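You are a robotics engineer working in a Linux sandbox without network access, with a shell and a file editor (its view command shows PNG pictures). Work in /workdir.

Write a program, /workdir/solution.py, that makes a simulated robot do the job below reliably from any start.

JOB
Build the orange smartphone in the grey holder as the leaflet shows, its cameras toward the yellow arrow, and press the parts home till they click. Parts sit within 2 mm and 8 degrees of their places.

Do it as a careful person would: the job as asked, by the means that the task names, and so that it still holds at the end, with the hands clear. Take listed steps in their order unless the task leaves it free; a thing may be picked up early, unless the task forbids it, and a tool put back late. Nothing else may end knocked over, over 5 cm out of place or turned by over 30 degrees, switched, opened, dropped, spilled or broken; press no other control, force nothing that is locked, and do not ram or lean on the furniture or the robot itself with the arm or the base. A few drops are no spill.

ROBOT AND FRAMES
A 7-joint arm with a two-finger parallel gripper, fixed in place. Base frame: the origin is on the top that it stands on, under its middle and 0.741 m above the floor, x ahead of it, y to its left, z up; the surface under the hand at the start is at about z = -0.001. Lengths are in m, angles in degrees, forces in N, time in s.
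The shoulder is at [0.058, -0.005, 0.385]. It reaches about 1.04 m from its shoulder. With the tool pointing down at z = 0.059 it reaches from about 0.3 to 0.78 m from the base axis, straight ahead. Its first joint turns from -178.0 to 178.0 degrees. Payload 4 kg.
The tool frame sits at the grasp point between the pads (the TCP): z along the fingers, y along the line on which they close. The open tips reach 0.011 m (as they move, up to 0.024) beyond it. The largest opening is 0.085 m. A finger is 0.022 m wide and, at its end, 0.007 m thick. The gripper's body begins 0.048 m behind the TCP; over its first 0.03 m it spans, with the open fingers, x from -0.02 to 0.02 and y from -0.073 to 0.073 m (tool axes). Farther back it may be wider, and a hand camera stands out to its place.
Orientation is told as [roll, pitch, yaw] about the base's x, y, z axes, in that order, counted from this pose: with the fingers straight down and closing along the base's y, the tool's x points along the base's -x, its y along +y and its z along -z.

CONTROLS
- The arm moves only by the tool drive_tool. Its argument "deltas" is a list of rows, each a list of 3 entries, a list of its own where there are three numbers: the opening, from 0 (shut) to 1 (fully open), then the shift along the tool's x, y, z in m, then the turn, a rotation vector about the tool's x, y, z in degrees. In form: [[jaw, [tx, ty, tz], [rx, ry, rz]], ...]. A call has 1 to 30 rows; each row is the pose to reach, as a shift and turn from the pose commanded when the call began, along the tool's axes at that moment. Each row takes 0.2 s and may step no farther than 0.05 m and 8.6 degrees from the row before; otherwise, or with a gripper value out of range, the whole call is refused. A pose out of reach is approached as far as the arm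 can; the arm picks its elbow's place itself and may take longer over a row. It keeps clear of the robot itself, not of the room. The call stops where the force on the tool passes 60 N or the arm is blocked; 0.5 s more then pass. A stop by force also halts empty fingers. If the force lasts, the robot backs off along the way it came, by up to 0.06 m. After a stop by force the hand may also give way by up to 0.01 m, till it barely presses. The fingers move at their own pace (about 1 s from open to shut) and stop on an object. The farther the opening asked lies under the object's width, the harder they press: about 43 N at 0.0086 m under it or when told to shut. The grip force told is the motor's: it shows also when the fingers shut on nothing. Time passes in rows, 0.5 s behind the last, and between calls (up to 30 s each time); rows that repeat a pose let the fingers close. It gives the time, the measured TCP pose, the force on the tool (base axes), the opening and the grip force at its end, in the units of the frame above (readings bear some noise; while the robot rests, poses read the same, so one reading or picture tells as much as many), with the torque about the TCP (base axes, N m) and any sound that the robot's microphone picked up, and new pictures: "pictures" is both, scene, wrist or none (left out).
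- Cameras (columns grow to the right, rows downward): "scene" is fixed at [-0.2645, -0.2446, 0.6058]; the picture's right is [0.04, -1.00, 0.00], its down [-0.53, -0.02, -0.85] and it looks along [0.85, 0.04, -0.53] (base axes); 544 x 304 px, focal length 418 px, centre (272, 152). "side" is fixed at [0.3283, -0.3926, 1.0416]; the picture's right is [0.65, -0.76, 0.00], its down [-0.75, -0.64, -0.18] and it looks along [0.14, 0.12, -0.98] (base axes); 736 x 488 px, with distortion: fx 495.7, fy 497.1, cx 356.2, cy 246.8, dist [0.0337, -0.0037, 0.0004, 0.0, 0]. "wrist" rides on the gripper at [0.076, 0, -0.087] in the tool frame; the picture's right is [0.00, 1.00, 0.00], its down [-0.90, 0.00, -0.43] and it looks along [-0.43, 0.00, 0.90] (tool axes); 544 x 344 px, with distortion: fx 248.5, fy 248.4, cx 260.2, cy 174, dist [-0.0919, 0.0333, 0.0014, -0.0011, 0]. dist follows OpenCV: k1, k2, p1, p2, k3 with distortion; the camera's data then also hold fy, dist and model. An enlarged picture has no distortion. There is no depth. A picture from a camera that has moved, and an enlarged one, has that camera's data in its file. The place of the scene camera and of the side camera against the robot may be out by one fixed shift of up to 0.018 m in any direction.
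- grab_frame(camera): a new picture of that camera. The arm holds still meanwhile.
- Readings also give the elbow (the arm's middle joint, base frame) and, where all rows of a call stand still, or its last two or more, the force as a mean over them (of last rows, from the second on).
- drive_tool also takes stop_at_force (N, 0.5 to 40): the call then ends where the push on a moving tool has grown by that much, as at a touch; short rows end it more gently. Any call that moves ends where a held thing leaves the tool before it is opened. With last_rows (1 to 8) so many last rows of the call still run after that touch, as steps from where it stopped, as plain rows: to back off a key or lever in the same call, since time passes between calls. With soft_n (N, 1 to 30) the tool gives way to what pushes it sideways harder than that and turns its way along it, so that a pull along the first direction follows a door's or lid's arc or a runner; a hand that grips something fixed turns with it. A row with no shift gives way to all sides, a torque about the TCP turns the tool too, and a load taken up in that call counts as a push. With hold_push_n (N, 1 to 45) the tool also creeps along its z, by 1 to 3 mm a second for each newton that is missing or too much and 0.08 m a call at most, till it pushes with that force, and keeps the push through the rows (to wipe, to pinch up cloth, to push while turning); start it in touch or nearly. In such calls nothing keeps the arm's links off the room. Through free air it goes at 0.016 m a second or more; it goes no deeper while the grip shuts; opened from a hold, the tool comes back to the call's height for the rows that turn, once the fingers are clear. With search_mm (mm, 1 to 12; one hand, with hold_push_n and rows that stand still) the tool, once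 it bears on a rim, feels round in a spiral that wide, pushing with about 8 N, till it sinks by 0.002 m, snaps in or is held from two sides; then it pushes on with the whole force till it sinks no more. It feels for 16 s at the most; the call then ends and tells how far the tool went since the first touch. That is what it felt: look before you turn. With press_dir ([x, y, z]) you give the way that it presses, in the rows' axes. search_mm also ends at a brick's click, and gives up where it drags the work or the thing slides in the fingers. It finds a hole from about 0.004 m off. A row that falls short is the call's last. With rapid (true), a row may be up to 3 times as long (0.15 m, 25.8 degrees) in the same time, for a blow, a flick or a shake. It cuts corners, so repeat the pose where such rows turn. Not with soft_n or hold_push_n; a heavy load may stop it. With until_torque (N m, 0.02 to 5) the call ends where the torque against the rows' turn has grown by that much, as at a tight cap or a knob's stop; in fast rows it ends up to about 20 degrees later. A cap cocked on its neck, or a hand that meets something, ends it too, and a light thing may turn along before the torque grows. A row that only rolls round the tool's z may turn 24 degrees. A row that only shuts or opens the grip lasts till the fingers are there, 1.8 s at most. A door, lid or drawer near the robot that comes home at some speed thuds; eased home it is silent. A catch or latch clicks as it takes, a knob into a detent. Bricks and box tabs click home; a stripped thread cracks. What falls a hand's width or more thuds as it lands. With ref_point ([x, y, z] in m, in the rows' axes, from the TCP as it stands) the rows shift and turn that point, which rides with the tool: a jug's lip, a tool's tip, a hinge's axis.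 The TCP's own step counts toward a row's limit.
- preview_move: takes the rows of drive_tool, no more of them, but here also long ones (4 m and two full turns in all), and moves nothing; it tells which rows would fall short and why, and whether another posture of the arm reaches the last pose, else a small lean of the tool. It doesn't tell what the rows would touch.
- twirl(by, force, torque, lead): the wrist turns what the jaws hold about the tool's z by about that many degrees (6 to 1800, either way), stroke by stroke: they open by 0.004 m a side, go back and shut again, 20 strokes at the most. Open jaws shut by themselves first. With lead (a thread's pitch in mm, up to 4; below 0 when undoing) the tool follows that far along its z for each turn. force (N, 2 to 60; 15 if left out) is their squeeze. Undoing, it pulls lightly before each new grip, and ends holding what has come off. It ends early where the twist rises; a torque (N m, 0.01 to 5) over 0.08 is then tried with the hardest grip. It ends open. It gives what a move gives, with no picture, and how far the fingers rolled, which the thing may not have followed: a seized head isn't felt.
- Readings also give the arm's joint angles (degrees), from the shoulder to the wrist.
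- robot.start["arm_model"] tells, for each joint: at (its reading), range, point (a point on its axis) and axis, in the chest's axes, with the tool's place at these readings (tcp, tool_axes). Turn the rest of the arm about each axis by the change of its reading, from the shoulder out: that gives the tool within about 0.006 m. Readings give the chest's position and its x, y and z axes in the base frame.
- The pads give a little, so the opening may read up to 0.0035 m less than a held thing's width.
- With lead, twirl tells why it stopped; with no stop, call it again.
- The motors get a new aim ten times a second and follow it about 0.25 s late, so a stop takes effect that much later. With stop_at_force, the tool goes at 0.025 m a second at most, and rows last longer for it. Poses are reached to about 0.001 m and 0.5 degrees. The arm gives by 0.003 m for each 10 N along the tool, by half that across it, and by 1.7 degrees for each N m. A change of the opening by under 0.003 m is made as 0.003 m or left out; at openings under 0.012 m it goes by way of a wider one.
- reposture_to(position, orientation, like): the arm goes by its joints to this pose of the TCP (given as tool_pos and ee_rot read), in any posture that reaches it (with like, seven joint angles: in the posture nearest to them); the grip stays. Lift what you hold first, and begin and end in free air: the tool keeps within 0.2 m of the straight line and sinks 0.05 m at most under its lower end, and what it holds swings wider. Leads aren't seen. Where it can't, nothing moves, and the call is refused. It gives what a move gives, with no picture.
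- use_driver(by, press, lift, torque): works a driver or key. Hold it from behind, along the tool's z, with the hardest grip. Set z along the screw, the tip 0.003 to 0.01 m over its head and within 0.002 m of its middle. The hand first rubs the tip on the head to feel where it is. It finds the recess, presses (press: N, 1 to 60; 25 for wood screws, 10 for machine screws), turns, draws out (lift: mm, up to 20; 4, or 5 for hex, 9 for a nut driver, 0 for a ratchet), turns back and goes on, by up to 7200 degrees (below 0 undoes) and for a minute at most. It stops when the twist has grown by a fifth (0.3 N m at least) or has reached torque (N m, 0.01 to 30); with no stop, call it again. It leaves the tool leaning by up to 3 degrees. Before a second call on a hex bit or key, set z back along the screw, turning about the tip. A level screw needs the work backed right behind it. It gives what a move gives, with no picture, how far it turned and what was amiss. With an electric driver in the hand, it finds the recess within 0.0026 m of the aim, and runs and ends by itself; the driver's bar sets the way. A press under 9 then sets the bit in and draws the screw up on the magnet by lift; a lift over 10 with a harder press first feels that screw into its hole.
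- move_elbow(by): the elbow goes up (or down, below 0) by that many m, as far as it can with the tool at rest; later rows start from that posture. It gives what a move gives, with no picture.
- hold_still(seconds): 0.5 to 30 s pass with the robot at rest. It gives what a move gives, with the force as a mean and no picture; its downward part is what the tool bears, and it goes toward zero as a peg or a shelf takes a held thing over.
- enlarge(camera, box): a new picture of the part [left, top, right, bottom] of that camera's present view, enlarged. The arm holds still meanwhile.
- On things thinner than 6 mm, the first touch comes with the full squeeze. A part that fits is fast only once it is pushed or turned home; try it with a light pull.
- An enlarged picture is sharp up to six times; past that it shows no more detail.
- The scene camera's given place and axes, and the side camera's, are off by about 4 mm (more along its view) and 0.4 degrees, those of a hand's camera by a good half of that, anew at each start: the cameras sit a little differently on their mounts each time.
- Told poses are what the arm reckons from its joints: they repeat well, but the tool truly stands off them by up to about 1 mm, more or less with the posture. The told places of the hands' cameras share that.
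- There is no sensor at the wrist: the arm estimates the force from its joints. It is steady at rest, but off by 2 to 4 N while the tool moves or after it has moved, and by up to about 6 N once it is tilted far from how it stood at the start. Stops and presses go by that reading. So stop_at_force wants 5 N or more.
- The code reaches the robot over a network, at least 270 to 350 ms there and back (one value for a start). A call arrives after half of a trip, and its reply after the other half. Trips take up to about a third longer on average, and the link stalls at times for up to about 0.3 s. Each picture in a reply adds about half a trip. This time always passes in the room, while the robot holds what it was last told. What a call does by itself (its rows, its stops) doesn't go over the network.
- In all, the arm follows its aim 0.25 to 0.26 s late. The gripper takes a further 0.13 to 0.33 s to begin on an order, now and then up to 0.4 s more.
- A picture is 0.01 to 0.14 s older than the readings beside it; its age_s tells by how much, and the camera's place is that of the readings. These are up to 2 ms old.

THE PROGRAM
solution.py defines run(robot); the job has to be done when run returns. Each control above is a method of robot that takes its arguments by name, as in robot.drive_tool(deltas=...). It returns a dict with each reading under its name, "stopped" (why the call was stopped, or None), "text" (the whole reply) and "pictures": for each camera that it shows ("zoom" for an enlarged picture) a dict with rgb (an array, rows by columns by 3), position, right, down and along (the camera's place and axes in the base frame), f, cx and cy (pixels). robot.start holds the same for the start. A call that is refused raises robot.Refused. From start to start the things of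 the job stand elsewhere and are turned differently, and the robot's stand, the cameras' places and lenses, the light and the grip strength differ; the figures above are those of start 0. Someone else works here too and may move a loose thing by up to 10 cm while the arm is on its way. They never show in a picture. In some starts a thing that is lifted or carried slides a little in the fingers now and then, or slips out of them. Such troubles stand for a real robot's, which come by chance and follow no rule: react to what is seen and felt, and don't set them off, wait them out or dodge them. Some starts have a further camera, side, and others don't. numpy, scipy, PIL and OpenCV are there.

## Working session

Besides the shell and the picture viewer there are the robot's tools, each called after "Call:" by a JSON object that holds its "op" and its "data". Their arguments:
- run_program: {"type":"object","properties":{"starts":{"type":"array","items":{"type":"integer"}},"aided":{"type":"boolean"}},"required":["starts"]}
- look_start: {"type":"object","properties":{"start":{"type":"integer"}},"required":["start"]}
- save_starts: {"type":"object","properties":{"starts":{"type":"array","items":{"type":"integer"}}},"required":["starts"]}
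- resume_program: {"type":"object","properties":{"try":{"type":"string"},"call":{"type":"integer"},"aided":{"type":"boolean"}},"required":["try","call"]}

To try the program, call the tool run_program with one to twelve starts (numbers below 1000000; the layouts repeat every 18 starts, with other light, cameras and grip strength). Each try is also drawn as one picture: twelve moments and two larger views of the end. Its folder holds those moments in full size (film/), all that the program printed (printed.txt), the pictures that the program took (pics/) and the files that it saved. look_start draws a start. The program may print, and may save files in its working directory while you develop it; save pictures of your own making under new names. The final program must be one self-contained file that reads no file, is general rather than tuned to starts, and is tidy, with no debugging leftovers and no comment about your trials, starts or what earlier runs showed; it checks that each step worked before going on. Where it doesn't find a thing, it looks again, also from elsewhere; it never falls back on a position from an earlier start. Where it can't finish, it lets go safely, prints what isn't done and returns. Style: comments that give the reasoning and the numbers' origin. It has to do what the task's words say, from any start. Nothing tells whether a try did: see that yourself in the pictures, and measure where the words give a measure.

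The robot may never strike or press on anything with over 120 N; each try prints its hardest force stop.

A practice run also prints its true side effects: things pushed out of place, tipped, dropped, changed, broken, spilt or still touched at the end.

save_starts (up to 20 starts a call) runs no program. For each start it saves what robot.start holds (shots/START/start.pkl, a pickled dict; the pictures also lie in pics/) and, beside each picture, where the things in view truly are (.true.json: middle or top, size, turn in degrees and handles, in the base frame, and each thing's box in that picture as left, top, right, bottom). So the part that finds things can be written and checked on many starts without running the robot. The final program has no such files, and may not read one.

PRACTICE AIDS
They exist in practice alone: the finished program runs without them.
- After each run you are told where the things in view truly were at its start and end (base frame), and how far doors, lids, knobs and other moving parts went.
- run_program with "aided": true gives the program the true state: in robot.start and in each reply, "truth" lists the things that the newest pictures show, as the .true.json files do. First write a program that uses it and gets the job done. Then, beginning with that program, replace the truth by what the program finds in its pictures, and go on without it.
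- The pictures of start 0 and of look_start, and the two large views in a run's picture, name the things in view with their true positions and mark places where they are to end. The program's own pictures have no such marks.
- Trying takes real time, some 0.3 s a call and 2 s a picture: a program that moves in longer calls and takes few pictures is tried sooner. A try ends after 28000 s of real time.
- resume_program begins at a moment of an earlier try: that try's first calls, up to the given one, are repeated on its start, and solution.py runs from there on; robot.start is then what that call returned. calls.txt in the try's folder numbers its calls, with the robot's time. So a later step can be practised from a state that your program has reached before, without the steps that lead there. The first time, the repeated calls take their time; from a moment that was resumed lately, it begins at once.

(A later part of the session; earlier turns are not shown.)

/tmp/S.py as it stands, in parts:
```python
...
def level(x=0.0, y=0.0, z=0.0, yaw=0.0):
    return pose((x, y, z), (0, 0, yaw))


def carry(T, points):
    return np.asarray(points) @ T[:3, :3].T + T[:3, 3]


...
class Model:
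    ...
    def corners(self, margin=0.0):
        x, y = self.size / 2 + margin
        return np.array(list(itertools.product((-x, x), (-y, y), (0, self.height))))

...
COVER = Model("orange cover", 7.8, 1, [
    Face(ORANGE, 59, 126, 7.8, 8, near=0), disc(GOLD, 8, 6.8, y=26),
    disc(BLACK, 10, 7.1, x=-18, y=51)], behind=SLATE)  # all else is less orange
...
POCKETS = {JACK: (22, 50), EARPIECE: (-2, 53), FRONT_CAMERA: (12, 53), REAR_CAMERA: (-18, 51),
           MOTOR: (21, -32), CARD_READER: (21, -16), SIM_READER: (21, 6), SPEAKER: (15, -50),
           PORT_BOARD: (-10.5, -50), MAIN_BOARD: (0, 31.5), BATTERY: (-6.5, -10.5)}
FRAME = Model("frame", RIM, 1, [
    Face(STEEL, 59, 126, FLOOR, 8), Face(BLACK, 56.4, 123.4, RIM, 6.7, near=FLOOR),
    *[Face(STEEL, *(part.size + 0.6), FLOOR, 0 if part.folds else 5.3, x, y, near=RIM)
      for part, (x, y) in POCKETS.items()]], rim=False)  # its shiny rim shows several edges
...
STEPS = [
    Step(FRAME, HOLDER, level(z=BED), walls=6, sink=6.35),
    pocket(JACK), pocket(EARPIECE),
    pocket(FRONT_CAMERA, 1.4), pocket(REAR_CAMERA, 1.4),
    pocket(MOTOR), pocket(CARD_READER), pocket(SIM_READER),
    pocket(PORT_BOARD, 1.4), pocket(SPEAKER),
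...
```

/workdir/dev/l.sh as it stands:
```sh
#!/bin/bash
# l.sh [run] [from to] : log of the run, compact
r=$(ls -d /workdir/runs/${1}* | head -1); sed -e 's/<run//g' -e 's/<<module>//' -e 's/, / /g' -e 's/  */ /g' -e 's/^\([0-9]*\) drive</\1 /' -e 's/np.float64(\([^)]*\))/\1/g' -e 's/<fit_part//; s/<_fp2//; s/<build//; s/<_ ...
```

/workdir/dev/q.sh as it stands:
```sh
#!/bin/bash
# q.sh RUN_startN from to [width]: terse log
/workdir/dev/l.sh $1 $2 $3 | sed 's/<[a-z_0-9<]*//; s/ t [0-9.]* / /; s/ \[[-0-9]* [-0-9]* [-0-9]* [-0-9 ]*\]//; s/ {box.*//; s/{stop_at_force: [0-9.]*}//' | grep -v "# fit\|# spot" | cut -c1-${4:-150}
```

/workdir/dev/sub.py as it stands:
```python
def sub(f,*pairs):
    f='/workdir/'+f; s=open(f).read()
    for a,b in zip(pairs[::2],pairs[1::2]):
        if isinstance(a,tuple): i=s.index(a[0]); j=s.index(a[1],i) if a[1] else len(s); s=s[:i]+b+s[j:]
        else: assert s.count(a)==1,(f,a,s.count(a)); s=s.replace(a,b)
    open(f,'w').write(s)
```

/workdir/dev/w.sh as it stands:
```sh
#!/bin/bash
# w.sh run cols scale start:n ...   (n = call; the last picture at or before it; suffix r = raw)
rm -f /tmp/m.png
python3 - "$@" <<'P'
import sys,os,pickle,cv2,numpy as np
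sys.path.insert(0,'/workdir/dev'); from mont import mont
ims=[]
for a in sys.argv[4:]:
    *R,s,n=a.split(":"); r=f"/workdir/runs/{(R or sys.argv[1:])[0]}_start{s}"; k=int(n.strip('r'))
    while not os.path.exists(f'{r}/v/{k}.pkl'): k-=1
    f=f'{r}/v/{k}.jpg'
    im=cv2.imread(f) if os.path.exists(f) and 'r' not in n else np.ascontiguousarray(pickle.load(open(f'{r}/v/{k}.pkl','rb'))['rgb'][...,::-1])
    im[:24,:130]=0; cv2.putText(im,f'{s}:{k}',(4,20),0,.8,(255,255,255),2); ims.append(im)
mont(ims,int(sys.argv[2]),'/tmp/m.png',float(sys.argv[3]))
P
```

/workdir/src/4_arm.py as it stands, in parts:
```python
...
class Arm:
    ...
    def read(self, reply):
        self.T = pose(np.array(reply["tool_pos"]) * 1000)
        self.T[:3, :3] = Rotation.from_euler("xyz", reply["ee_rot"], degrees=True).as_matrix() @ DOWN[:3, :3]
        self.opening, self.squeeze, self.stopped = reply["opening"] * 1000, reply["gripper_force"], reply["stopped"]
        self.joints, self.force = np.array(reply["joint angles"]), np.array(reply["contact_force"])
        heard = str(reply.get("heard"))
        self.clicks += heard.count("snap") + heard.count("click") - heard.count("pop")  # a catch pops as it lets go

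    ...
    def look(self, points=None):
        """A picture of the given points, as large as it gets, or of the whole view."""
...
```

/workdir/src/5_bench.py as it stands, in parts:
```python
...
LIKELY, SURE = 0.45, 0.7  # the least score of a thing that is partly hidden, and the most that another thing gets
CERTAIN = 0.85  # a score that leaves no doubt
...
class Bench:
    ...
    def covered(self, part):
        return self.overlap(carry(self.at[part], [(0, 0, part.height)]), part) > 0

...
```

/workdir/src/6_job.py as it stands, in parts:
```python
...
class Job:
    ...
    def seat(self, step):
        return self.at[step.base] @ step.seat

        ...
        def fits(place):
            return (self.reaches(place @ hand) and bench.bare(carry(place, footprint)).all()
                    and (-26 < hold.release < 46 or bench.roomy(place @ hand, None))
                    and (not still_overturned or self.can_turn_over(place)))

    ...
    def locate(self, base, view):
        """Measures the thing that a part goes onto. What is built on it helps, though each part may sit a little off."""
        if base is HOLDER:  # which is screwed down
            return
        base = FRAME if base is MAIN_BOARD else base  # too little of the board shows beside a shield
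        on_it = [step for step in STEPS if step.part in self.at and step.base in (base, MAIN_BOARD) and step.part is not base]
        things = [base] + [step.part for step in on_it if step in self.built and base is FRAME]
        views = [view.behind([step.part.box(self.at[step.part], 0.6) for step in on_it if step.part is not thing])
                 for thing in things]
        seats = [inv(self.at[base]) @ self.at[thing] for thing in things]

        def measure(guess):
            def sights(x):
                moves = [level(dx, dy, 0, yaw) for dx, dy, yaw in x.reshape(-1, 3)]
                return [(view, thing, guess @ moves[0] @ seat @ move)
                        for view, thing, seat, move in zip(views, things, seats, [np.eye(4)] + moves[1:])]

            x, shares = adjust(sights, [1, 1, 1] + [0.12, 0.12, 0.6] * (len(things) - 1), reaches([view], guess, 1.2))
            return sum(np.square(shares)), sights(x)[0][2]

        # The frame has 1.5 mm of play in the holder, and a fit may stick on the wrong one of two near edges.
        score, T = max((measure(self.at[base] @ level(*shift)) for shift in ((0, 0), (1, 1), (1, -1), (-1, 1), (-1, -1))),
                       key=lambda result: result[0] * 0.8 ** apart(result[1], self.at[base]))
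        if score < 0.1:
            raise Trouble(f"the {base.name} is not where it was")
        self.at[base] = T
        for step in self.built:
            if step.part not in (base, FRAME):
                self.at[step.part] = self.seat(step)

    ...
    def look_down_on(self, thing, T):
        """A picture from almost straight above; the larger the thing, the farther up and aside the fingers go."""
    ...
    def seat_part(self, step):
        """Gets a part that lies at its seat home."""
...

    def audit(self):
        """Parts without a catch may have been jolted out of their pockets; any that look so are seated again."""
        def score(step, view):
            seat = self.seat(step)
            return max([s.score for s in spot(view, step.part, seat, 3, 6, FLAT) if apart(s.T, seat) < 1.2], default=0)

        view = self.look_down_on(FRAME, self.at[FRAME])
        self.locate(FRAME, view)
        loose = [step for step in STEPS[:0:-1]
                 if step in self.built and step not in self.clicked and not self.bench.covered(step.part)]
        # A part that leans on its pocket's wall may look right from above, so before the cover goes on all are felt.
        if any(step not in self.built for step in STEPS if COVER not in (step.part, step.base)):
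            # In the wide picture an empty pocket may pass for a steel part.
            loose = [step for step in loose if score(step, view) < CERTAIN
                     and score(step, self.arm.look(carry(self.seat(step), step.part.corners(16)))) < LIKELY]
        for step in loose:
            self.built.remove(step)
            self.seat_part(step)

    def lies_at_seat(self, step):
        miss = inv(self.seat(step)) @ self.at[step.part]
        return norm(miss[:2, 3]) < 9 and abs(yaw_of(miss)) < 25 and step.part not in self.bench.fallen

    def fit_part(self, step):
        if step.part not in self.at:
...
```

View /tmp/m.png

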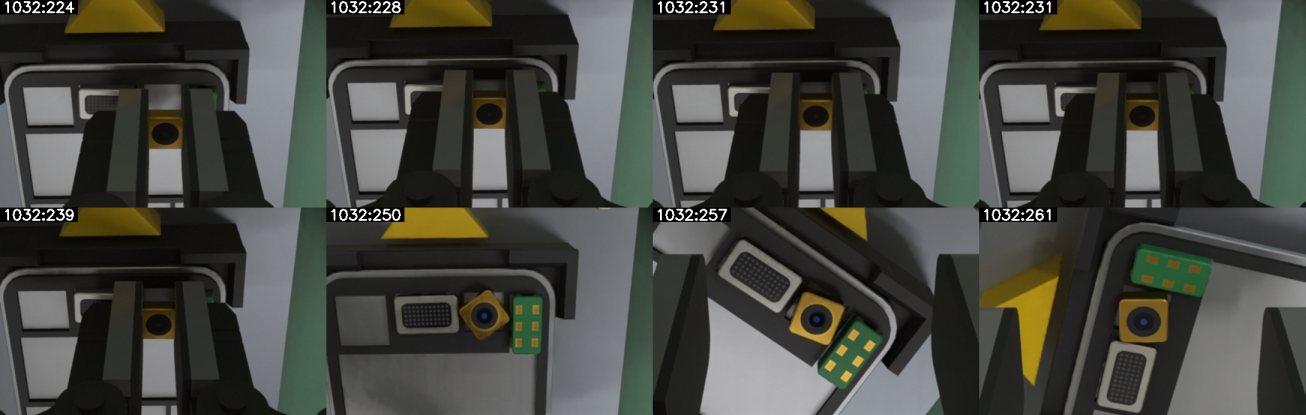

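```bash
cd /workdir && dev/q.sh 088_start149 552 600 200 | cut -c1-150 | grep -v 'jog' | head -70; dev/q.sh 088_start149 742 990 200 | cut -c1-170 | grep -E 'RES|>>>|readings' | head -40; dev/w.sh 088 4 0.6 149:582r 149:587r 149:746r 149:863r 149:865r 149:980r 149:983r 149:986r
```

```text
552 let_go 5 [261.0 208.5 32.3] [0.1 -19.9 -158.4] F [0.0 -1.2 0.7] o 43.5 0.0 
 # RES ====== battery call 552 real 895
 # RES plan battery 0 [251.61 205.03 -5.92 -68.29 0.1] (w 40 yaw -90 shift 0.0 lean 0 foot 0 turn 0 doubts 0)
553 follow 11 [251.3 204.9 65.6] [0.0 0.3 -158.3] F [-0.4 1.2 1.2] o 70.7 0.0 
554 look
 # readings 554 [(0.99 0 [251.65 204.52 -4.97 -68.36 0.3]) (0.99 0 [251.65 204.52 -4.98 -68.36 0.3])]
 # RES examine 554 0 [251.71 204.55 -4.87 -68.37 0.0]
 # RES plan battery 0 [251.71 204.55 -4.87 -68.37 0.0] (w 40 yaw -90 shift 0.0 lean 0 foot 0 turn 0 doubts 0)
555 follow 7 [252.0 204.6 22.0] [-0.1 -0.2 -158.3] F [-0.4 0.6 2.1] o 44.9 0.1 
556 touch 22  [252.0 204.8 15.7] [-0.1 -0.1 -158.3] F [-0.9 0.3 2.0] o 44.9 0.6 row 10 
558 grip 1 [251.3 204.3 16.6] [-0.1 -0.1 -158.3] F [-0.7 0.6 0.4] o 41.7 0.1 
559 grip 1 [251.3 204.3 16.7] [-0.1 -0.2 -158.3] F [-0.7 0.5 1.2] o 39.9 36.9 
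560 look
 # RES hold 560 [0.22 0.58 0.11] [-0.44 -0.15 0.05] o 39.9
 # RES slide 560 [ 0.4 0.2 -0. ]
561 pick 10 [250.8 204.4 65.8] [-0.1 -0.1 -158.3] F [-0.4 0.2 1.3] o 39.9 36.4 
562 follow 14 [281.9 145.3 66.3] [-0.3 -0.2 -176.1] F [-0.2 -1.8 0.8] o 30.8 0.1 row 5: the held thing left the tool
>>> the arm stopped in row 5: the held thing left the tool; the commanded pose is now the measured one
563 follow 4 [282.1 145.1 78.8] [-0.2 -0.2 -176.0] F [-0.9 -1.1 -0.2] o 30.8 0.0 
 # RES ====== battery call 563 real 906
564 follow 18 [311.2 164.2 309.8] [0.0 -0.2 123.1] F [0.8 -1.2 1.1] o 0.0 36.0 
565 look
 # readings 568 [(0.99 0 [248.37 170.49 -2.79 -102.47 0.27]) (0.99 0 [248.38 170.48 -2.74 -102.47 0.24])]
 # RES search 568 [247.39 171.14 -6.54 -102.47 0.0] cpu 100
 # RES plan battery 0 [247.39 171.14 -6.54 -102.47 0.0] (w 40 yaw -90 shift 0.0 lean 0 foot 0 turn 0 doubts 0)
569 follow 17 [247.7 170.0 65.6] [0.3 0.1 167.5] F [-0.3 -0.7 1.5] o 70.4 0.1 
570 look
 # readings 570 [(0.98 0 [248.98 170.19 -5.21 -102.39 0.29]) (0.98 0 [248.98 170.19 -5.21 -102.39 0.3])]
 # RES examine 570 0 [249.03 170.18 -5.13 -102.41 0.0]
 # RES plan battery 0 [249.03 170.18 -5.13 -102.41 0.0] (w 40 yaw -90 shift 0.0 lean 0 foot 0 turn 0 doubts 0)
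571 follow 7 [249.1 170.7 21.4] [-0.2 0.0 167.5] F [-0.3 0.2 -0.5] o 45.6 0.0 
572 touch 22  [249.4 170.9 15.5] [-0.2 0.0 167.5] F [-1.4 0.7 0.4] o 45.6 0.0 row 10 
575 grip 1 [248.5 169.6 16.6] [-0.2 0.0 167.5] F [-0.7 0.7 0.0] o 41.7 0.1 
576 grip 1 [248.8 169.8 16.8] [-0.3 0.0 167.5] F [0.0 1.2 5.3] o 39.9 43.9 
577 look
 # RES hold 577 [ 0.19 0.22 -0.18] [-0.71 -0.36 0.2 ] o 39.9
578 pick 10 [248.3 169.8 65.5] [-0.2 0.0 167.5] F [-2.4 -0.1 0.9] o 39.9 44.0 
579 follow 13 [364.1 -11.9 66.1] [-0.4 0.5 136.9] F [1.2 0.4 2.2] o 28.7 0.0 row 12: the held thing left the tool; t 
>>> the arm stopped in row 12: the held thing left the tool; the commanded pose is now the measured one
580 follow 4 [363.7 -11.8 78.5] [-0.4 0.5 136.9] F [1.7 -2.3 0.6] o 32.0 0.1 
 # RES ====== battery call 580 real 929
581 follow 17 [364.5 -12.1 309.6] [-0.2 0.2 88.0] F [-1.6 -1.5 0.2] o 0.0 36.1 
582 look
 # readings 584 [(0.98 0 [359.19 -15.96 25.22 -129.0 3.6]) (0.98 0 [359.19 -15.94 25.13 -129.0 3.56])]
 # RES search 584 [359.16 -14.86 19.46 -129.0 0.0] cpu 102
585 follow 11 [365.4 32.8 83.4] [0.3 -0.4 87.9] F [-0.9 0.6 0.3] o 0.0 36.0 
586 look
 # RES shift 0.7
 # RES inspect 586 battery [5.18 -0.64 1.4 3.69 0.0]
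587 follow 10 [359.0 -15.5 66.6] [-0.5 0.1 50.9] F [-0.9 -0.3 2.2] o 0.0 36.1 
588 follow 4 [359.3 -15.8 55.0] [0.2 0.2 50.9] F [-2.2 0.3 1.7] o 0.0 36.1 
 # RES true 589 sim reade BAD (0.6 -0.4 0 3)
589 touch 15  [359.6 -15.8 51.1] [0.2 0.2 50.9] F [-2.6 0.2 1.1] o 0.0 35.8 row 7y 
 # RES feel 589 z 27.56 off 1.30
 # RES true 590 vibration BAD (2.6 -0.4 0 165)
 # RES true 590 memory ca BAD (6.6 0.6 36 1)
590 nudge 12 [363.7 -13.1 49.9] [0.3 0.1 47.1] F [-1.0 -2.0 1.1] o 0.0 36.4 
591 rise 5 [363.7 -12.4 61.7] [0.3 0.1 47.1] F [-1.3 -0.5 1.4] o 0.0 36.2 
 # RES nudge 591
592 follow 7 [393.8 20.5 83.4] [0.0 -0.3 47.1] F [0.0 -1.3 -0.8] o 0.0 36.1 
593 look
 # RES inspect 593 battery [2.21 -0.38 1.4 3.02 0.0]
594 follow 7 [362.1 -13.6 66.1] [0.0 0.2 49.8] F [0.1 -1.0 1.4] o 0.0 35.6 
595 follow 4 [361.5 -13.7 55.0] [-0.2 -0.1 50.3] F [-2.0 -0.5 0.4] o 0.0 36.1 
596 touch 15  [361.3 -13.8 49.7] [-0.2 -0.1 50.3] F [-1.9 -2.2 1.4] o 0.0 35.7 row 9y 
 # RES feel 596 z 26.16 off -0.10
597 nudge 8 [363.1 -13.1 49.7] [-0.1 0.1 47.1] F [-3.4 -2.5 5.0] o 0.0 35.3 
598 nudge 18 [363.1 -12.9 49.5] [-0.2 0.2 47.0] F [-4.2 -5.0 10.4] o 0.0 34.7 
599 rise 5 [363.3 -11.8 58.5] [-0.2 0.1 47.2] F [-1.2 0.0 -0.1] o 0.0 35.9 
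 # RES nudge 599
>>> the vibration motor is not where it was
 # RES ====== vibration motor call 748 real 1230
 # readings 752 [(0.77 1 [328.96 -16.21 19.18 -132.79 9.48]) (0.77 1 [329.06 -16.43 20.25 -132.79 9.96])]
 # RES search 863 [328.98 -16.26 19.46 -132.68 0.0] cpu 197
 # RES plan vibration motor 0 [328.98 -16.26 19.46 -132.68 0.0] None
 # readings 865 [(0.7 1 [330.53 -18.01 22.3 -132.72 3.21])]
 # RES examine 865 1 [328.76 -17.81 19.46 -132.72 0.0]
 # RES plan vibration motor 1 [328.76 -17.81 19.46 -132.72 0.0] None
 # RES feel 868 z 24.76 off 1.90
 # RES drag
 # readings 960 [(0.45 2 [36.39 -353.5 -6.82 43.72 0.0])]
 # RES search 980 [36.38 -353.48 -6.54 -136.91 0.0] cpu 253
 # RES plan vibration motor 0 [36.38 -353.48 -6.54 -136.91 0.0] (w 9.9 yaw 0 shift 0.0 lean 0 foot 0 turn 0 doubts 3)
>>> the vibration motor is not where it was
 # RES ====== vibration motor call 987 real 1551
```

View /tmp/m.png

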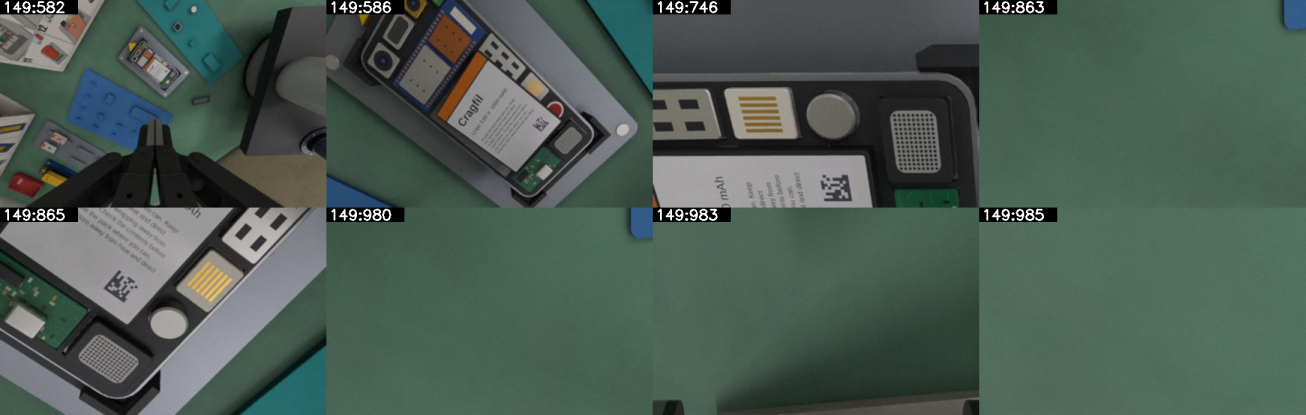

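```bash
cd /workdir && dev/q.sh 088_start149 863 875 200 | cut -c1-150; grep -h "met something\|stopped\|elsewhere\|refused" runs/088_start149/log.txt | cut -c1-200 | head; ls runs/088_start149 | head -20; dev/q.sh 088_start149 978 990 200 | cut -c1-150; dev/w.sh 088 3 0.8 149:873r 149:874r 149:979r
```

```text
 # RES search 863 [328.98 -16.26 19.46 -132.68 0.0] cpu 197
 # RES plan vibration motor 0 [328.98 -16.26 19.46 -132.68 0.0] None
864 follow 21 [329.8 -17.3 66.9] [0.2 -0.1 176.4] F [0.0 -1.6 -0.2] o 85.2 0.0 
865 look
 # readings 865 [(0.7 1 [330.53 -18.01 22.3 -132.72 3.21])]
 # RES examine 865 1 [328.76 -17.81 19.46 -132.72 0.0]
 # RES plan vibration motor 1 [328.76 -17.81 19.46 -132.72 0.0] None
866 follow 8 [321.9 -19.2 66.0] [0.1 0.0 -164.9] F [-0.4 -0.5 0.9] o 0.0 35.9 
867 follow 4 [321.3 -19.5 51.6] [0.1 -0.1 -164.9] F [1.6 -0.5 1.0] o 0.0 35.6 
868 touch 15  [321.5 -19.6 48.3] [0.1 -0.1 -164.9] F [-0.4 -0.9 2.0] o 0.0 35.9 row 8y 
 # RES feel 868 z 24.76 off 1.90
869 drag_out 5  [319.4 -29.8 46.0] [-0.1 0.2 -164.8] F [1.4 -0.7 -1.4] o 0.0 36.1 
870 rise 6 [319.3 -29.2 66.3] [-0.1 0.1 -164.8] F [0.0 -0.1 -0.8] o 0.0 35.8 
 # RES drag
871 follow 25 [358.7 -31.3 309.8] [0.0 -0.2 84.2] F [-0.4 -0.4 0.5] o 0.0 36.2 
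872 follow 5 [358.7 -31.1 360.4] [0.0 -0.2 84.2] F [-0.1 -0.1 0.9] o 0.0 35.7 
873 reposture 0 [358.7 -31.1 360.3] [0.0 -0.2 84.2] F [-0.7 0.7 1.0] o 0.0 36.1 
874 follow 5 [358.4 -30.2 310.0] [0.0 0.2 84.2] F [-0.2 0.4 0.2] o 0.0 35.5 
875 look
>>> the arm stopped in row 5: the held thing left the tool; the commanded pose is now the measured one
>>> the arm stopped in row 12: the held thing left the tool; the commanded pose is now the measured one
calls.txt
film
film.png
log.txt
pics
printed.txt
solution.py
state
v
978 follow 10 [440.3 439.6 310.2] [-0.2 0.0 139.3] F [-2.0 -1.3 0.2] o 0.0 36.5 
979 look
 # RES search 980 [36.38 -353.48 -6.54 -136.91 0.0] cpu 253
 # RES plan vibration motor 0 [36.38 -353.48 -6.54 -136.91 0.0] (w 9.9 yaw 0 shift 0.0 lean 0 foot 0 turn 0 doubts 3)
981 follow 28 [551.1 -48.6 215.1] [-0.1 -0.2 171.2] F [0.4 1.0 1.0] o 39.9 0.1 
982 follow 26 [37.1 -354.0 64.4] [0.0 0.3 -136.9] F [0.5 -0.2 -0.6] o 39.9 0.0 
983 look
984 follow 5 [38.8 -421.8 64.4] [0.0 0.3 -136.9] F [0.3 0.0 1.5] o 39.9 0.2 
985 look
986 follow 5 [36.8 -353.8 64.4] [0.0 0.3 -136.9] F [-1.0 -0.7 -0.3] o 39.9 0.1 
>>> the vibration motor is not where it was
987 follow 4 [37.0 -353.8 75.7] [0.0 0.3 -136.9] F [-0.6 -0.8 -0.1] o 39.9 0.0 
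 # RES ====== vibration motor call 987 real 1551
988 follow 16 [60.8 -353.5 310.2] [0.0 0.1 -179.6] F [0.3 -1.5 0.8] o 0.0 36.3 
989 follow 5 [61.7 -353.1 360.2] [0.0 0.1 -179.6] F [0.1 0.1 0.8] o 0.0 35.3 
990 reposture 0 [61.6 -353.7 360.3] [-0.2 -0.1 -179.6] F [-0.9 0.6 0.2] o 0.0 35.7 
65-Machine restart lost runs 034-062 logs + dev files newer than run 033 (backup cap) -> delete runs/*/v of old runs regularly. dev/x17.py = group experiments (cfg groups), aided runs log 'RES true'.
--
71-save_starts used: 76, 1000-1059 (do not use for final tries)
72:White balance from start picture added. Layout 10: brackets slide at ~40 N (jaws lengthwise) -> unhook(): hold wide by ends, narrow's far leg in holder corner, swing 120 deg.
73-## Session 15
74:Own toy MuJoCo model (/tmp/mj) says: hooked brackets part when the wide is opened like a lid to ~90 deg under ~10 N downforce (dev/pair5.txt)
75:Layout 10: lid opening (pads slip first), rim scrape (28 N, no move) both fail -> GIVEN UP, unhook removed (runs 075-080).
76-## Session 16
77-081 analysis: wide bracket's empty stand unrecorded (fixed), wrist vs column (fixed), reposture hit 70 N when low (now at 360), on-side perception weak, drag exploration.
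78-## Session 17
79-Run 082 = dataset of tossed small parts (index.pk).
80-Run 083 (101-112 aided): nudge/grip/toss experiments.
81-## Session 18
```

View /workdir/runs/088_start149/film.png

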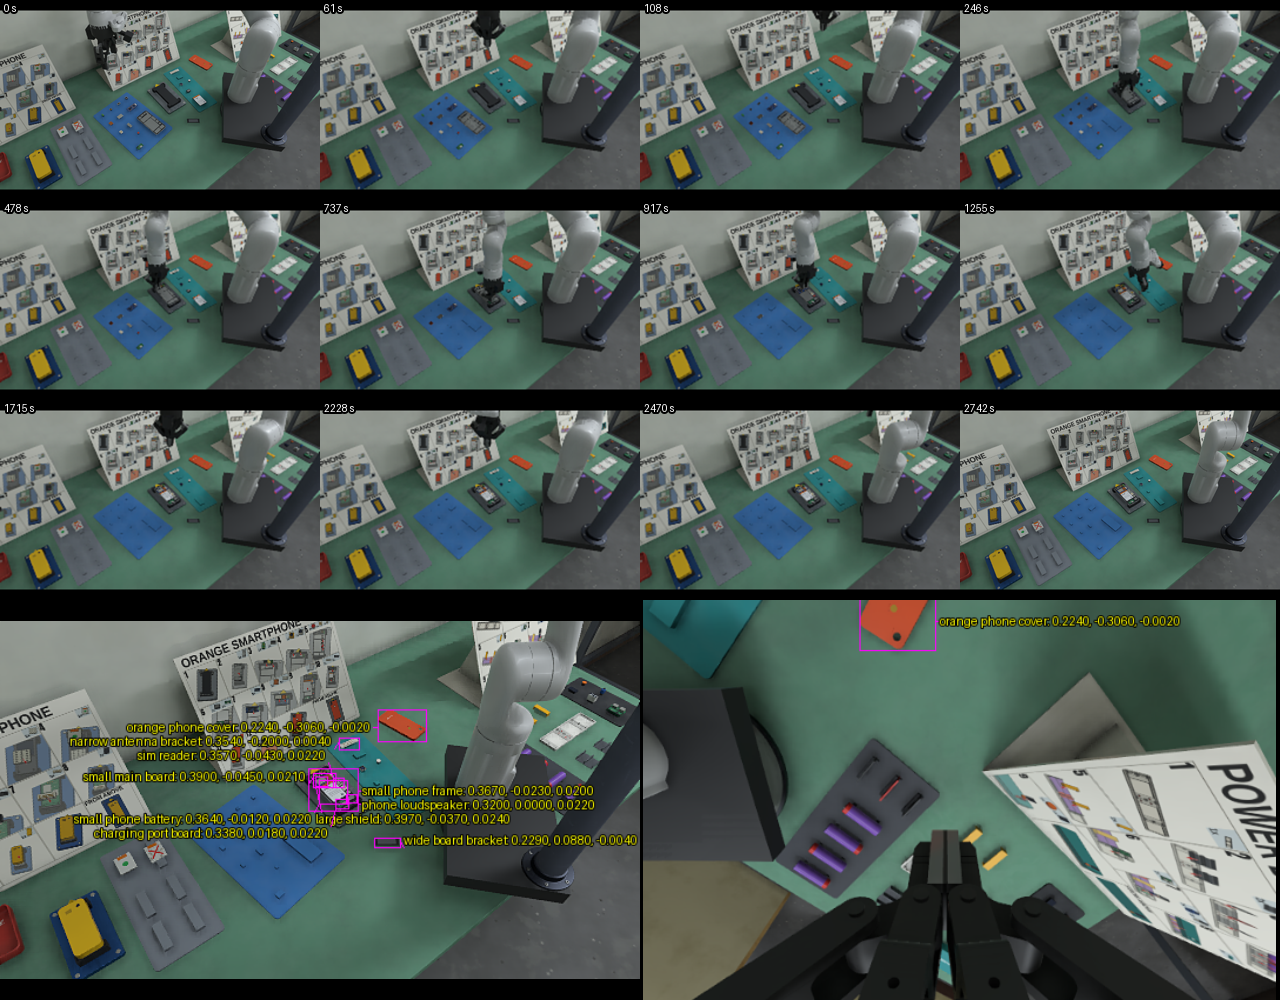

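```bash
cd /workdir && dev/w.sh 088 3 0.85 149:875r 149:876r 149:877r 149:878r 149:879r 149:880r; ls runs/088_start149/film; dev/q.sh 088_start149 875 900 200 | cut -c1-150
```

```text
00_0s.png
01_61s.png
02_108s.png
03_246s.png
04_478s.png
05_737s.png
06_917s.png
07_1255s.png
08_1715s.png
09_2228s.png
10_2470s.png
11_2742s.png
875 look
893 follow 9 [322.8 -143.7 309.4] [0.0 -0.1 61.4] F [-0.1 0.3 0.1] o 0.0 36.9 
894 look
```

View /tmp/m.png

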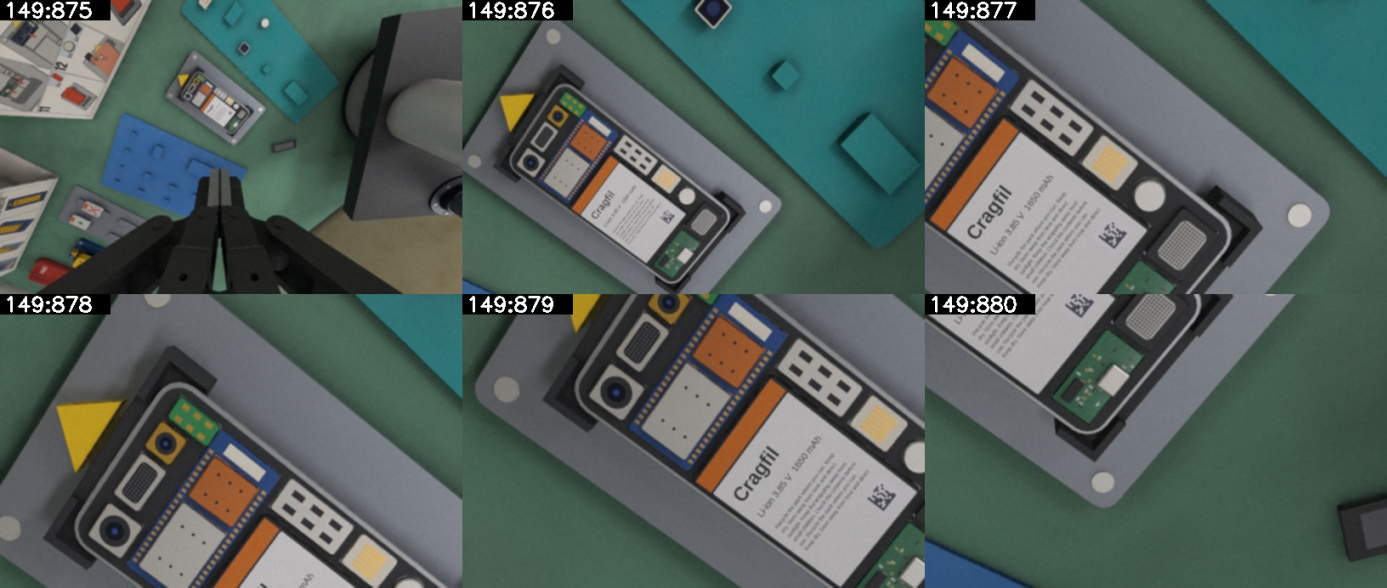

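```bash
cd /workdir && cat dev/x17.py; cat dev/cov.txt; cat dev/build.sh; ls dev
```

```text
_whole = run
def run(robot):
    import os
    n = os.getcwd().split('start')[-1]
    if n not in CFG.get('groups', {}): return _whole(robot)
    name, *args = CFG['groups'][n]
    if name in ('release',): STEPS[:] = [x for x in STEPS if any(k in x.part.name for k in args[0] + (args[1] if name == 'drag' else [args[1]]))]
    job = Job(robot); job.prepare()
    name, *args = CFG['groups'][n]
    globals()['x_' + name](job, *args)
    job.withdraw()

def step_of(name): return next(x for x in STEPS if name in x.part.name)

def x_swing(job):
    step = step_of('cover')
    dbg('RES ======', 'cover', 'call', _N[0])
    for k in range(3):
        if job.attempt(job.pick, step): break
    job.lay_aside()

def x_grip(job, name, variants, rounds):
    """variants: (squeeze, bear, lean)"""
    arm, bench, step = job.arm, job.bench, step_of(name); part = step.part
    job.pick(step); job.lay_aside(); grip0 = arm.grip; res = {}
    for sq, bear in variants * rounds:
        if os.path.exists('/workdir/STOP'): break
        def grip(o):
            if job.hold and o < job.hold.grip.width - 5:
                if bear: arm.rise(-bear)
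                o = job.hold.grip.width - sq
            grip0(o)
        arm.grip = grip; job.tried.clear()
        try:
            job.pick(step); o = arm.opening; f = arm.squeeze
            T = arm.T; arm.move(arm.within_reach(T @ level(60))); arm.move(T); arm.drive([arm.T] * 20)
            if job.hold.direct: job.check_hold(arm.look(carry(arm.T @ job.hold.T, part.corners(24))))
            r = 'ok%.0fN%.1f' % (f, (job.hold.T - job.hold.taken)[2, 3]) if arm.holds() else 'lost'
            arm.move(raised(T, -35)); arm.touch(25); job.let_go()
        except Trouble as t:
            r = f'{_N[0]}!' + ('miss' if 'missed' in str(t) else 'left' if 'left the' in str(t) else str(t)[20:75] if 'limit' in str(t) else str(t)[-20:]); print(t)
            with contextlib.suppress(Trouble): job.recover()
        res.setdefault((sq, bear), []).append(r); dbg('SEQ', sq, bear, r)
    for k, v in res.items(): dbg('TEST', name, k, *v)

def x_plate(job, names, xs):
    arm, bench = job.arm, job.bench
    while not job.built: job.attempt(job.fit_part, STEPS[0])
    rng = np.random.default_rng(int(os.getcwd().split('start')[-1]))
    for name, x in zip(names, itertools.cycle(xs)):
        step = step_of(name); dbg('RES ======', 'DROP ' + name, 'call', _N[0])
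        if not job.attempt(job.pick, step): continue
        there = level(*carry(job.at[HOLDER], (x, rng.uniform(-35, 35), 0))[:2], arm.T[2, 3], yaw_of(arm.T) + rng.uniform(-25, 25)) @ DOWN
        job.travel(there); w = job.hold.grip.width
        bench.lose(step.part, arm.T @ job.hold.T); job.hold = None; arm.grip(w + 6)
        for k in range(7):
            job.attempt(job.fit_part, step)
            if step in job.built: break

def x_guide(job, names):
    arm, bench = job.arm, job.bench
    while not job.built: job.attempt(job.fit_part, STEPS[0])
    let = job.let_go
    for name, heights in names:
        step = step_of(name)
        def let_go():
            T0 = arm.T; seat = job.seat(step); h0 = (T0 @ job.hold.T)[2, 3] - seat[2, 3]; out = []
            for h in heights if apart(T0, seat) < 40 else ():
                base = raised(T0, h - h0); P = []
                arm.drive([raised(base, 2)] * 2 + [base])
                for s in (1, -1, 1, -1):
                    there = pose(seat[:3, 0] * 2.0 * s) @ base; there[2, 3] = arm.T[2, 3]; there[:3, :3] = arm.T[:3, :3]
                    arm.drive(line(arm.T, there, 1)); P.append(carry(inv(seat), tpose(FRAME)[0][:3, 3])[0])
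                out.append('%.1f:%.1f' % ((arm.T @ job.hold.T)[2, 3] - seat[2, 3], (P[0] - P[1] + P[2] - P[3]) / 2))
            dbg('TEST', name, *out)
            job.let_go = let; arm.rise(10); job.locate(FRAME, arm.look(carry(job.at[FRAME], FRAME.corners(3)))) if step.part is not COVER and step.base is not COVER else 0; job.place(step)
        job.let_go = let_go
        for k in range(4):
            job.attempt(job.fit_part, step)
            if step in job.built: break

def x_jack(job, names, offsets):
    arm, bench = job.arm, job.bench
    jack = step_of('jack'); seat0 = jack.seat
    while not job.built: job.attempt(job.fit_part, STEPS[0])
    for dx, dy, yaw in offsets:
        if jack in job.built: job.built.remove(jack)
        jack.seat = level(dx, dy, 0.5) @ seat0 @ level(yaw=yaw)
        ok = job.attempt(lambda: (job.pick(jack), job.place(jack)))
        jack.seat = seat0; dbg('TEST before', dx, dy, yaw, tdev(jack)); job.attempt(job.seat_part, jack); dbg('TEST after', _N[0], jack in job.built, tdev(jack))
        for k in range(5):
            if jack in job.built: break
            job.attempt(job.fit_part, jack)

def x_code(job, name):
    arm, bench = job.arm, job.bench
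    exec(open('/workdir/dev/' + name).read(), dict(globals(), job=job, arm=arm, bench=bench))

def toss(job, step, rng, where=None):
    """takes a part and lets it fall tilted somewhere"""
    global LEANS
    arm, bench, part = job.arm, job.bench, step.part
    keep = LEANS; LEANS = [35, 30, 25, 16, 0]
    try: job.pick(step)
    finally: LEANS = keep
    where = where or rng.choice(['plate', 'holder', 'near', 'near', 'home'])
    home = arm.T[:3, 3].copy()
    for k in range(400):
        p = {'plate': lambda: carry(job.at[HOLDER], (rng.choice([-40, 40]), rng.uniform(-80, 80), 0)),
             'holder': lambda: carry(job.at[HOLDER], (rng.uniform(-30, 30), rng.uniform(-80, 80), 0)),
             'near': lambda: carry(job.at[HOLDER], (rng.uniform(-150, 150), rng.uniform(-150, 80), 0)),
             'home': lambda: home + (*rng.uniform(-40, 40, 2), 0)}[where if k < 300 else 'near']()
        H = arm.upright(*p[:2], bench.table + (42 if apart(level(*p), job.at[HOLDER]) < 130 else 26) + part.size.max() / 3, rng.uniform(-120, 120)) @ DOWN @ Grip(0, np.eye(4), 0, rng.uniform(-50, -25), 0).T
        if job.reaches(H) and bench.roomy(H, None): break
    arm.travel(H, bench.table + CARRY + 15)
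    T = arm.T @ job.hold.T; arm.grip(job.hold.grip.width + 12); job.hold = None; bench.lose(part, T); arm.rise(30)
    return T

def x_data(job, names):
    arm, bench, rng = job.arm, job.bench, np.random.default_rng()
    job.attempt(job.fit_part, STEPS[0]); index = []
    for name in names:
        if os.path.exists('/workdir/STOP'): break
        step = step_of(name); part = step.part
        dbg('RES ======', part.name, 'call', _N[0])
        try:
            T = toss(job, step, rng)
            bench.oversee(T[:3, 3]); P = tpose(part)[0]; dbg('TRUE', TRUTH[tname(part)], 'from', show(T))
            arm.look(carry(P, part.corners(16))); ns = [_N[0]]
            for tw in rng.uniform(-120, -20), rng.uniform(20, 120):
                arm.jaw = 45; job.travel(arm.within_reach(arm.upright(*P[:2, 3], bench.table + CARRY, tw))) if apart(P, T) < 60 else None
                arm.look(carry(P, part.corners(16))); ns.append(_N[0])
            index.append((part.name, ns, TRUTH[tname(part)], T, {m.name: T for m, T in job.at.items()}, {m.name: b for m, b in bench.stands.items()})); pickle.dump(index, open('index.pk', 'wb'))
        except Trouble as t:
            print(t)
            with contextlib.suppress(Trouble): job.recover()

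def until_built(job, name, tries=12):
    step = step_of(name)
    for k in range(tries):
        if step in job.built: return True
        job.attempt(job.fit_part, step)
    return step in job.built

def x_nudge(job, pre, name, count):
    global BEAR
    for n in pre: until_built(job, n)
    step = step_of(name); seat0 = step.seat; rng = np.random.default_rng()
    def put():
        job.pick(step)
        if not job.hold.direct: job.lay_aside(); raise Trouble('aside')
        job.place(step)
    for j in range(count):
        if os.path.exists('/workdir/STOP'): break
        dbg('RES ======', step.part.name, 'call', _N[0])
        a, r = rng.uniform(0, 7), rng.uniform(2.8, 5); BEAR = (1.5, 3.0)[j % 2]
        step.seat = level(r * np.cos(a), r * np.sin(a)) @ seat0 @ level(yaw=rng.uniform(-8, 8))
        tries = next((k for k in range(10) if job.attempt(put)), 'fail'); step.seat = seat0; out = []; n0 = _N[0]
        try:
            for k in range(5):
                m, c, _ = job.inspect(step); d = inv(job.seat(step)) @ job.at[step.part]; out.append('(%.1f,%.1f,%.0f|%.1f)' % (*d[:2, 3], yaw_of(d), m))
                if m < 0.8 and (c < 1 or not step.part.folds) or k == 4: break
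                job.nudge(step, wiggle=k > 0)
        except Trouble as t: out.append(str(t)); job.attempt(lambda: 0)
        dbg('TEST', name, n0, 'tries', tries, 'bear', BEAR, *out)
        if tries == 'fail': break

def x_toss(job, pre, names, where=None):
    rng = np.random.default_rng()
    for n in pre: until_built(job, n)
    for name in names:
        if os.path.exists('/workdir/STOP'): break
        step = step_of(name); dbg('RES ======', 'TOSS ' + step.part.name, 'call', _N[0]); n0 = _N[0]
        if where == 'side':
            def side():
                global LEANS
                keep = LEANS; LEANS = [45, 40, 35, 30]
                try: job.pick(step)
                finally: LEANS = keep
                job.hold.release = job.hold.grip.lean - 88; job.lay_aside(); job.bench.lose(step.part, job.at[step.part])
            job.attempt(side)
        else: job.attempt(toss, job, step, rng, where)
        ok = until_built(job, name, 14); dbg('TEST', name, n0, _N[0] - n0, 'ok' if ok else 'FAILED')
        if not ok: STEPS[:] = [x for x in STEPS if x is not step and x.base is not step.part]

def x_release(job, pre, name, variants):
    arm, bench = job.arm, job.bench
    for n in pre: until_built(job, n)
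    step = step_of(name); part = step.part; home = None; clicks = arm.clicks
    class S(Step):
        release = property(lambda s: V[0])
    step.__class__ = S; let = job.let_go; info = []
    def let_go():
        hold = job.hold
        if len(V) > 1: arm.drive(line(arm.T, raised(arm.T, V[1] - V[0]), 1))
        d = inv(job.seat(step)) @ arm.T @ hold.T; info.append('at(%.2f,%.2f,%.1f,%.1f|t%.1f)' % (*d[:3, 3], yaw_of(d), tilt_of(d)))
        job.at[part], job.hold = arm.T @ hold.T, None
        arm.grip(hold.grip.width + 2 * PLAY - 1)
        v = arm.look(carry(job.seat(step), part.corners(24))); s = _spot(v, part, raised(job.seat(step), step.proud), 8, 25, FLAT)
        d = inv(job.seat(step)) @ s[0].T if s and s[0].score > .3 else None
        info.append('open%d(%.1f,%.1f,%.0f)' % (v.n, *d[:2, 3], yaw_of(d)) if d is not None else 'open%d(X)' % v.n)
        arm.drive(line(arm.T, raised(arm.T, hold.grip.side + 9), 10))
    for V in itertools.cycle(variants):
        if os.path.exists('/workdir/STOP') or arm.clicks != clicks: break
        dbg('RES ======', part.name, 'call', _N[0]); del info[:]
        def take():
            job.pick(step)
            if not job.hold.direct: job.lay_aside(); raise Trouble('aside')
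        def back():
            take(); hand = home @ inv(job.hold.T)
            job.travel(raised(hand, 5)); arm.touch(9); job.let_go()
        if home is not None and not any(job.attempt(back) for k in range(6)): break
        def put():
            nonlocal home
            take()
            if home is None: home = bench.stands[part][0]
            job.let_go = let_go
            try: job.place(step)
            finally: job.let_go = let
            F = job.at[step.base if step.base is COVER else FRAME]
            try:
                job.inspect(step); d = inv(job.seat(step)) @ job.at[part]; info.append('end(%.1f,%.1f,%.0f) %s base%.1f' % (*d[:2, 3], yaw_of(d), 'OFF' if norm(d[:2, 3]) > 1.2 else 'ok', apart(F, job.at[step.base if step.base is COVER else FRAME])))
            except Trouble as t: info.append('end(X) OFF'); raise
        job.attempt(put)
        if info: dbg('TEST', name, V, *info)

def x_drag(job, pre, names, spots):
    global BEAR
    arm, bench = job.arm, job.bench
    for n in pre: until_built(job, n)
    for name, at in zip(names, itertools.cycle(spots)):
        if os.path.exists('/workdir/STOP'): break
        step = step_of(name); part = step.part; dbg('RES ======', part.name, 'call', _N[0])
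        def go():
            global BEAR
            job.pick(step)
            if at is None: job.lay_aside()
            else:
                P = job.at[HOLDER] @ level(at[0], at[1], 13, at[2]); job.travel(P @ inv(job.hold.T)); job.let_go()
            for BEAR in (1.5, 3.0, 1.5):
                job.travel(arm.within_reach(job.above(arm.upright(*job.at[part][:3, 3])))); bench.examine(part); A, t = tpose(part); n0 = _N[0]
                feel = job.feel; z = []
                job.feel = lambda *a: z.append((feel(*a), arm.T)) or z[0][0]
                try: job.drag_out(part)
                finally: job.feel = feel
                aim = bench.last[part]; stop = arm.T; bench.oversee(aim[:3, 3]); arm.look(carry(aim, part.corners(30))); arm.look(carry(A, part.corners(30))); B = tpose(part)[0]
                dbg('TEST', name, n0, 'bear', BEAR, 'at', carry(inv(job.at[HOLDER]), A[:3, 3]).round(0), t, 'felt %.1f' % (z[0][1][2, 3] - fingertip(0) - bench.table), 'finger', (z[0][1] - A)[:2, 3].round(0), 'aim', (aim - A)[:2, 3].round(0), 'went', (stop - z[0][1])[:2, 3].round(0), 'got', (B - A)[:2, 3].round(0))
                bench.note(part, part, B)
            job.pick(step); job.lay_aside()
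        job.attempt(go)
until_built(job, 'frame')
step = step_of('cover'); seat0 = step.seat; rng = np.random.default_rng()
def put(job=job, step=step):
    job.pick(step)
    if not job.hold.direct: job.lay_aside(); raise Trouble('aside')
    job.place(step)
for j in range(5):
    if os.path.exists('/workdir/STOP'): break
    step.seat = level(*rng.uniform(-.5, .5, 2)) @ seat0 @ level(yaw=(-1) ** j * rng.uniform(1.0, 2.0))
    for k in range(10):
        if job.attempt(put): break
    step.seat = seat0; out = []; n0 = _N[0]
    try:
        for k in range(5):
            m, c, _ = job.inspect(step); d = inv(job.seat(step)) @ job.at[step.part]; out.append('(%.1f,%.1f,%.1f|%.1f)' % (*d[:2, 3], yaw_of(d), c))
            if m < 0.8 and c < 1 or k == 4: break
            job.nudge(step, wiggle=k > 0 or m < .8)
    except Trouble as t: out.append(str(t)); job.attempt(lambda: 0)
    dbg('TEST cover', n0, *out)
    if arm.clicks: break
#!/bin/bash
# build.sh final | dev [extra.py]
cd /workdir
if [ "$1" = final ]; then cat src/*.py > solution.py; else cat src/*.py $2 dev/wrap.py > solution.py; fi
python3 -m py_compile solution.py && wc -l solution.py
b.py
base.py
build.sh
cfg.json
close.py
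conf.py
cov.txt
crops.py
e1.py
e2.py
e3.py
e4.py
ev.py
ev2.py
ev3.py
ev4.py
ev5.py
flip.txt
hand.py
hb.py
held.py
jolt.py
l.sh
land.py
load.py
masks.py
mont.py
moved.py
pair1.txt
pair2.txt
pair3.txt
pair4.txt
pair5.txt
pair6.txt
pair7.txt
pb.py
q.sh
recon.py
reg.py
resid.py
s.py
slips.py
sub.py
sv.py
t.py
v.sh
vis.py
w.sh
wrap.py
x0.py
x1.py
x10.py
x11.py
x12.py
x13.py
x17.py
x2.py
x3.py
x4.py
x5.py
x6.py
x7.py
x8.py
x9.py
```

```bash
cd /workdir && cat > /tmp/e.py <<'E'
exec(open('dev/sub.py').read())
sub('src/6_job.py',
'''        # The frame has 1.5 mm of play in the holder, and a fit may stick on the wrong one of two near edges.
        score, T = max((measure(self.at[base] @ level(*shift)) for shift in ((0, 0), (1, 1), (1, -1), (-1, 1), (-1, -1))),
''',
'''        # The frame has 1.5 mm of play in the holder, and a fit may stick on the wrong one of two near edges.
        # Beside a held part, too little of the plain cover shows to choose between fits.
        shifts = [(0, 0)] + [(1, 1), (1, -1), (-1, 1), (-1, -1)] * (base is FRAME or not self.hold)
        score, T = max((measure(self.at[base] @ level(*shift)) for shift in shifts),
''',
'''        view = self.look_down_on(FRAME, self.at[FRAME])
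        self.locate(FRAME, view)
        loose = [step for step in STEPS[:0:-1]
                 if step in self.built and step not in self.clicked and not self.bench.covered(step.part)]
        # A part that leans on its pocket's wall may look right from above, so before the cover goes on all are felt.
        if any(step not in self.built for step in STEPS if COVER not in (step.part, step.base)):
            # In the wide picture an empty pocket may pass for a steel part.
            loose = [step for step in loose if score(step, view) < CERTAIN
                     and score(step, self.arm.look(carry(self.seat(step), step.part.corners(16)))) < LIKELY]
        for step in loose:
            self.built.remove(step)
            self.seat_part(step)
''',
'''        # A part that leans on its pocket's wall may look right from above, so before the cover goes on all are felt.
        doubtful = self.loose() * all(step in self.built for step in STEPS if COVER not in (step.part, step.base))
        for _ in range(4 * bool(self.loose())):  # seating one may jolt another
            for step in doubtful:
                self.built.remove(step)
                self.seat_part(step)
            view = self.look_down_on(FRAME, self.at[FRAME])
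            self.locate(FRAME, view)
            # In the wide picture an empty pocket may pass for a steel part.
            doubtful = [step for step in self.loose() if score(step, view) < CERTAIN
                        and score(step, self.arm.look(carry(self.seat(step), step.part.corners(16)))) < LIKELY]
            if not doubtful:
                return
''',
'''    def audit(self):
''',
'''    def loose(self):
        """The steps whose parts lie open in their pockets, without a catch."""
        return [step for step in STEPS[:0:-1] if step in self.built and step not in self.clicked
                and step.part in POCKETS and not self.bench.covered(step.part)]

    def audit(self):
''')
E
cat dev/sub.py; dev/w.sh 088 2 1 149:960 149:960r
```

```text
def sub(f,*pairs):
    f='/workdir/'+f; s=open(f).read()
    for a,b in zip(pairs[::2],pairs[1::2]):
        if isinstance(a,tuple): i=s.index(a[0]); j=s.index(a[1],i) if a[1] else len(s); s=s[:i]+b+s[j:]
        else: assert s.count(a)==1,(f,a,s.count(a)); s=s.replace(a,b)
    open(f,'w').write(s)
```

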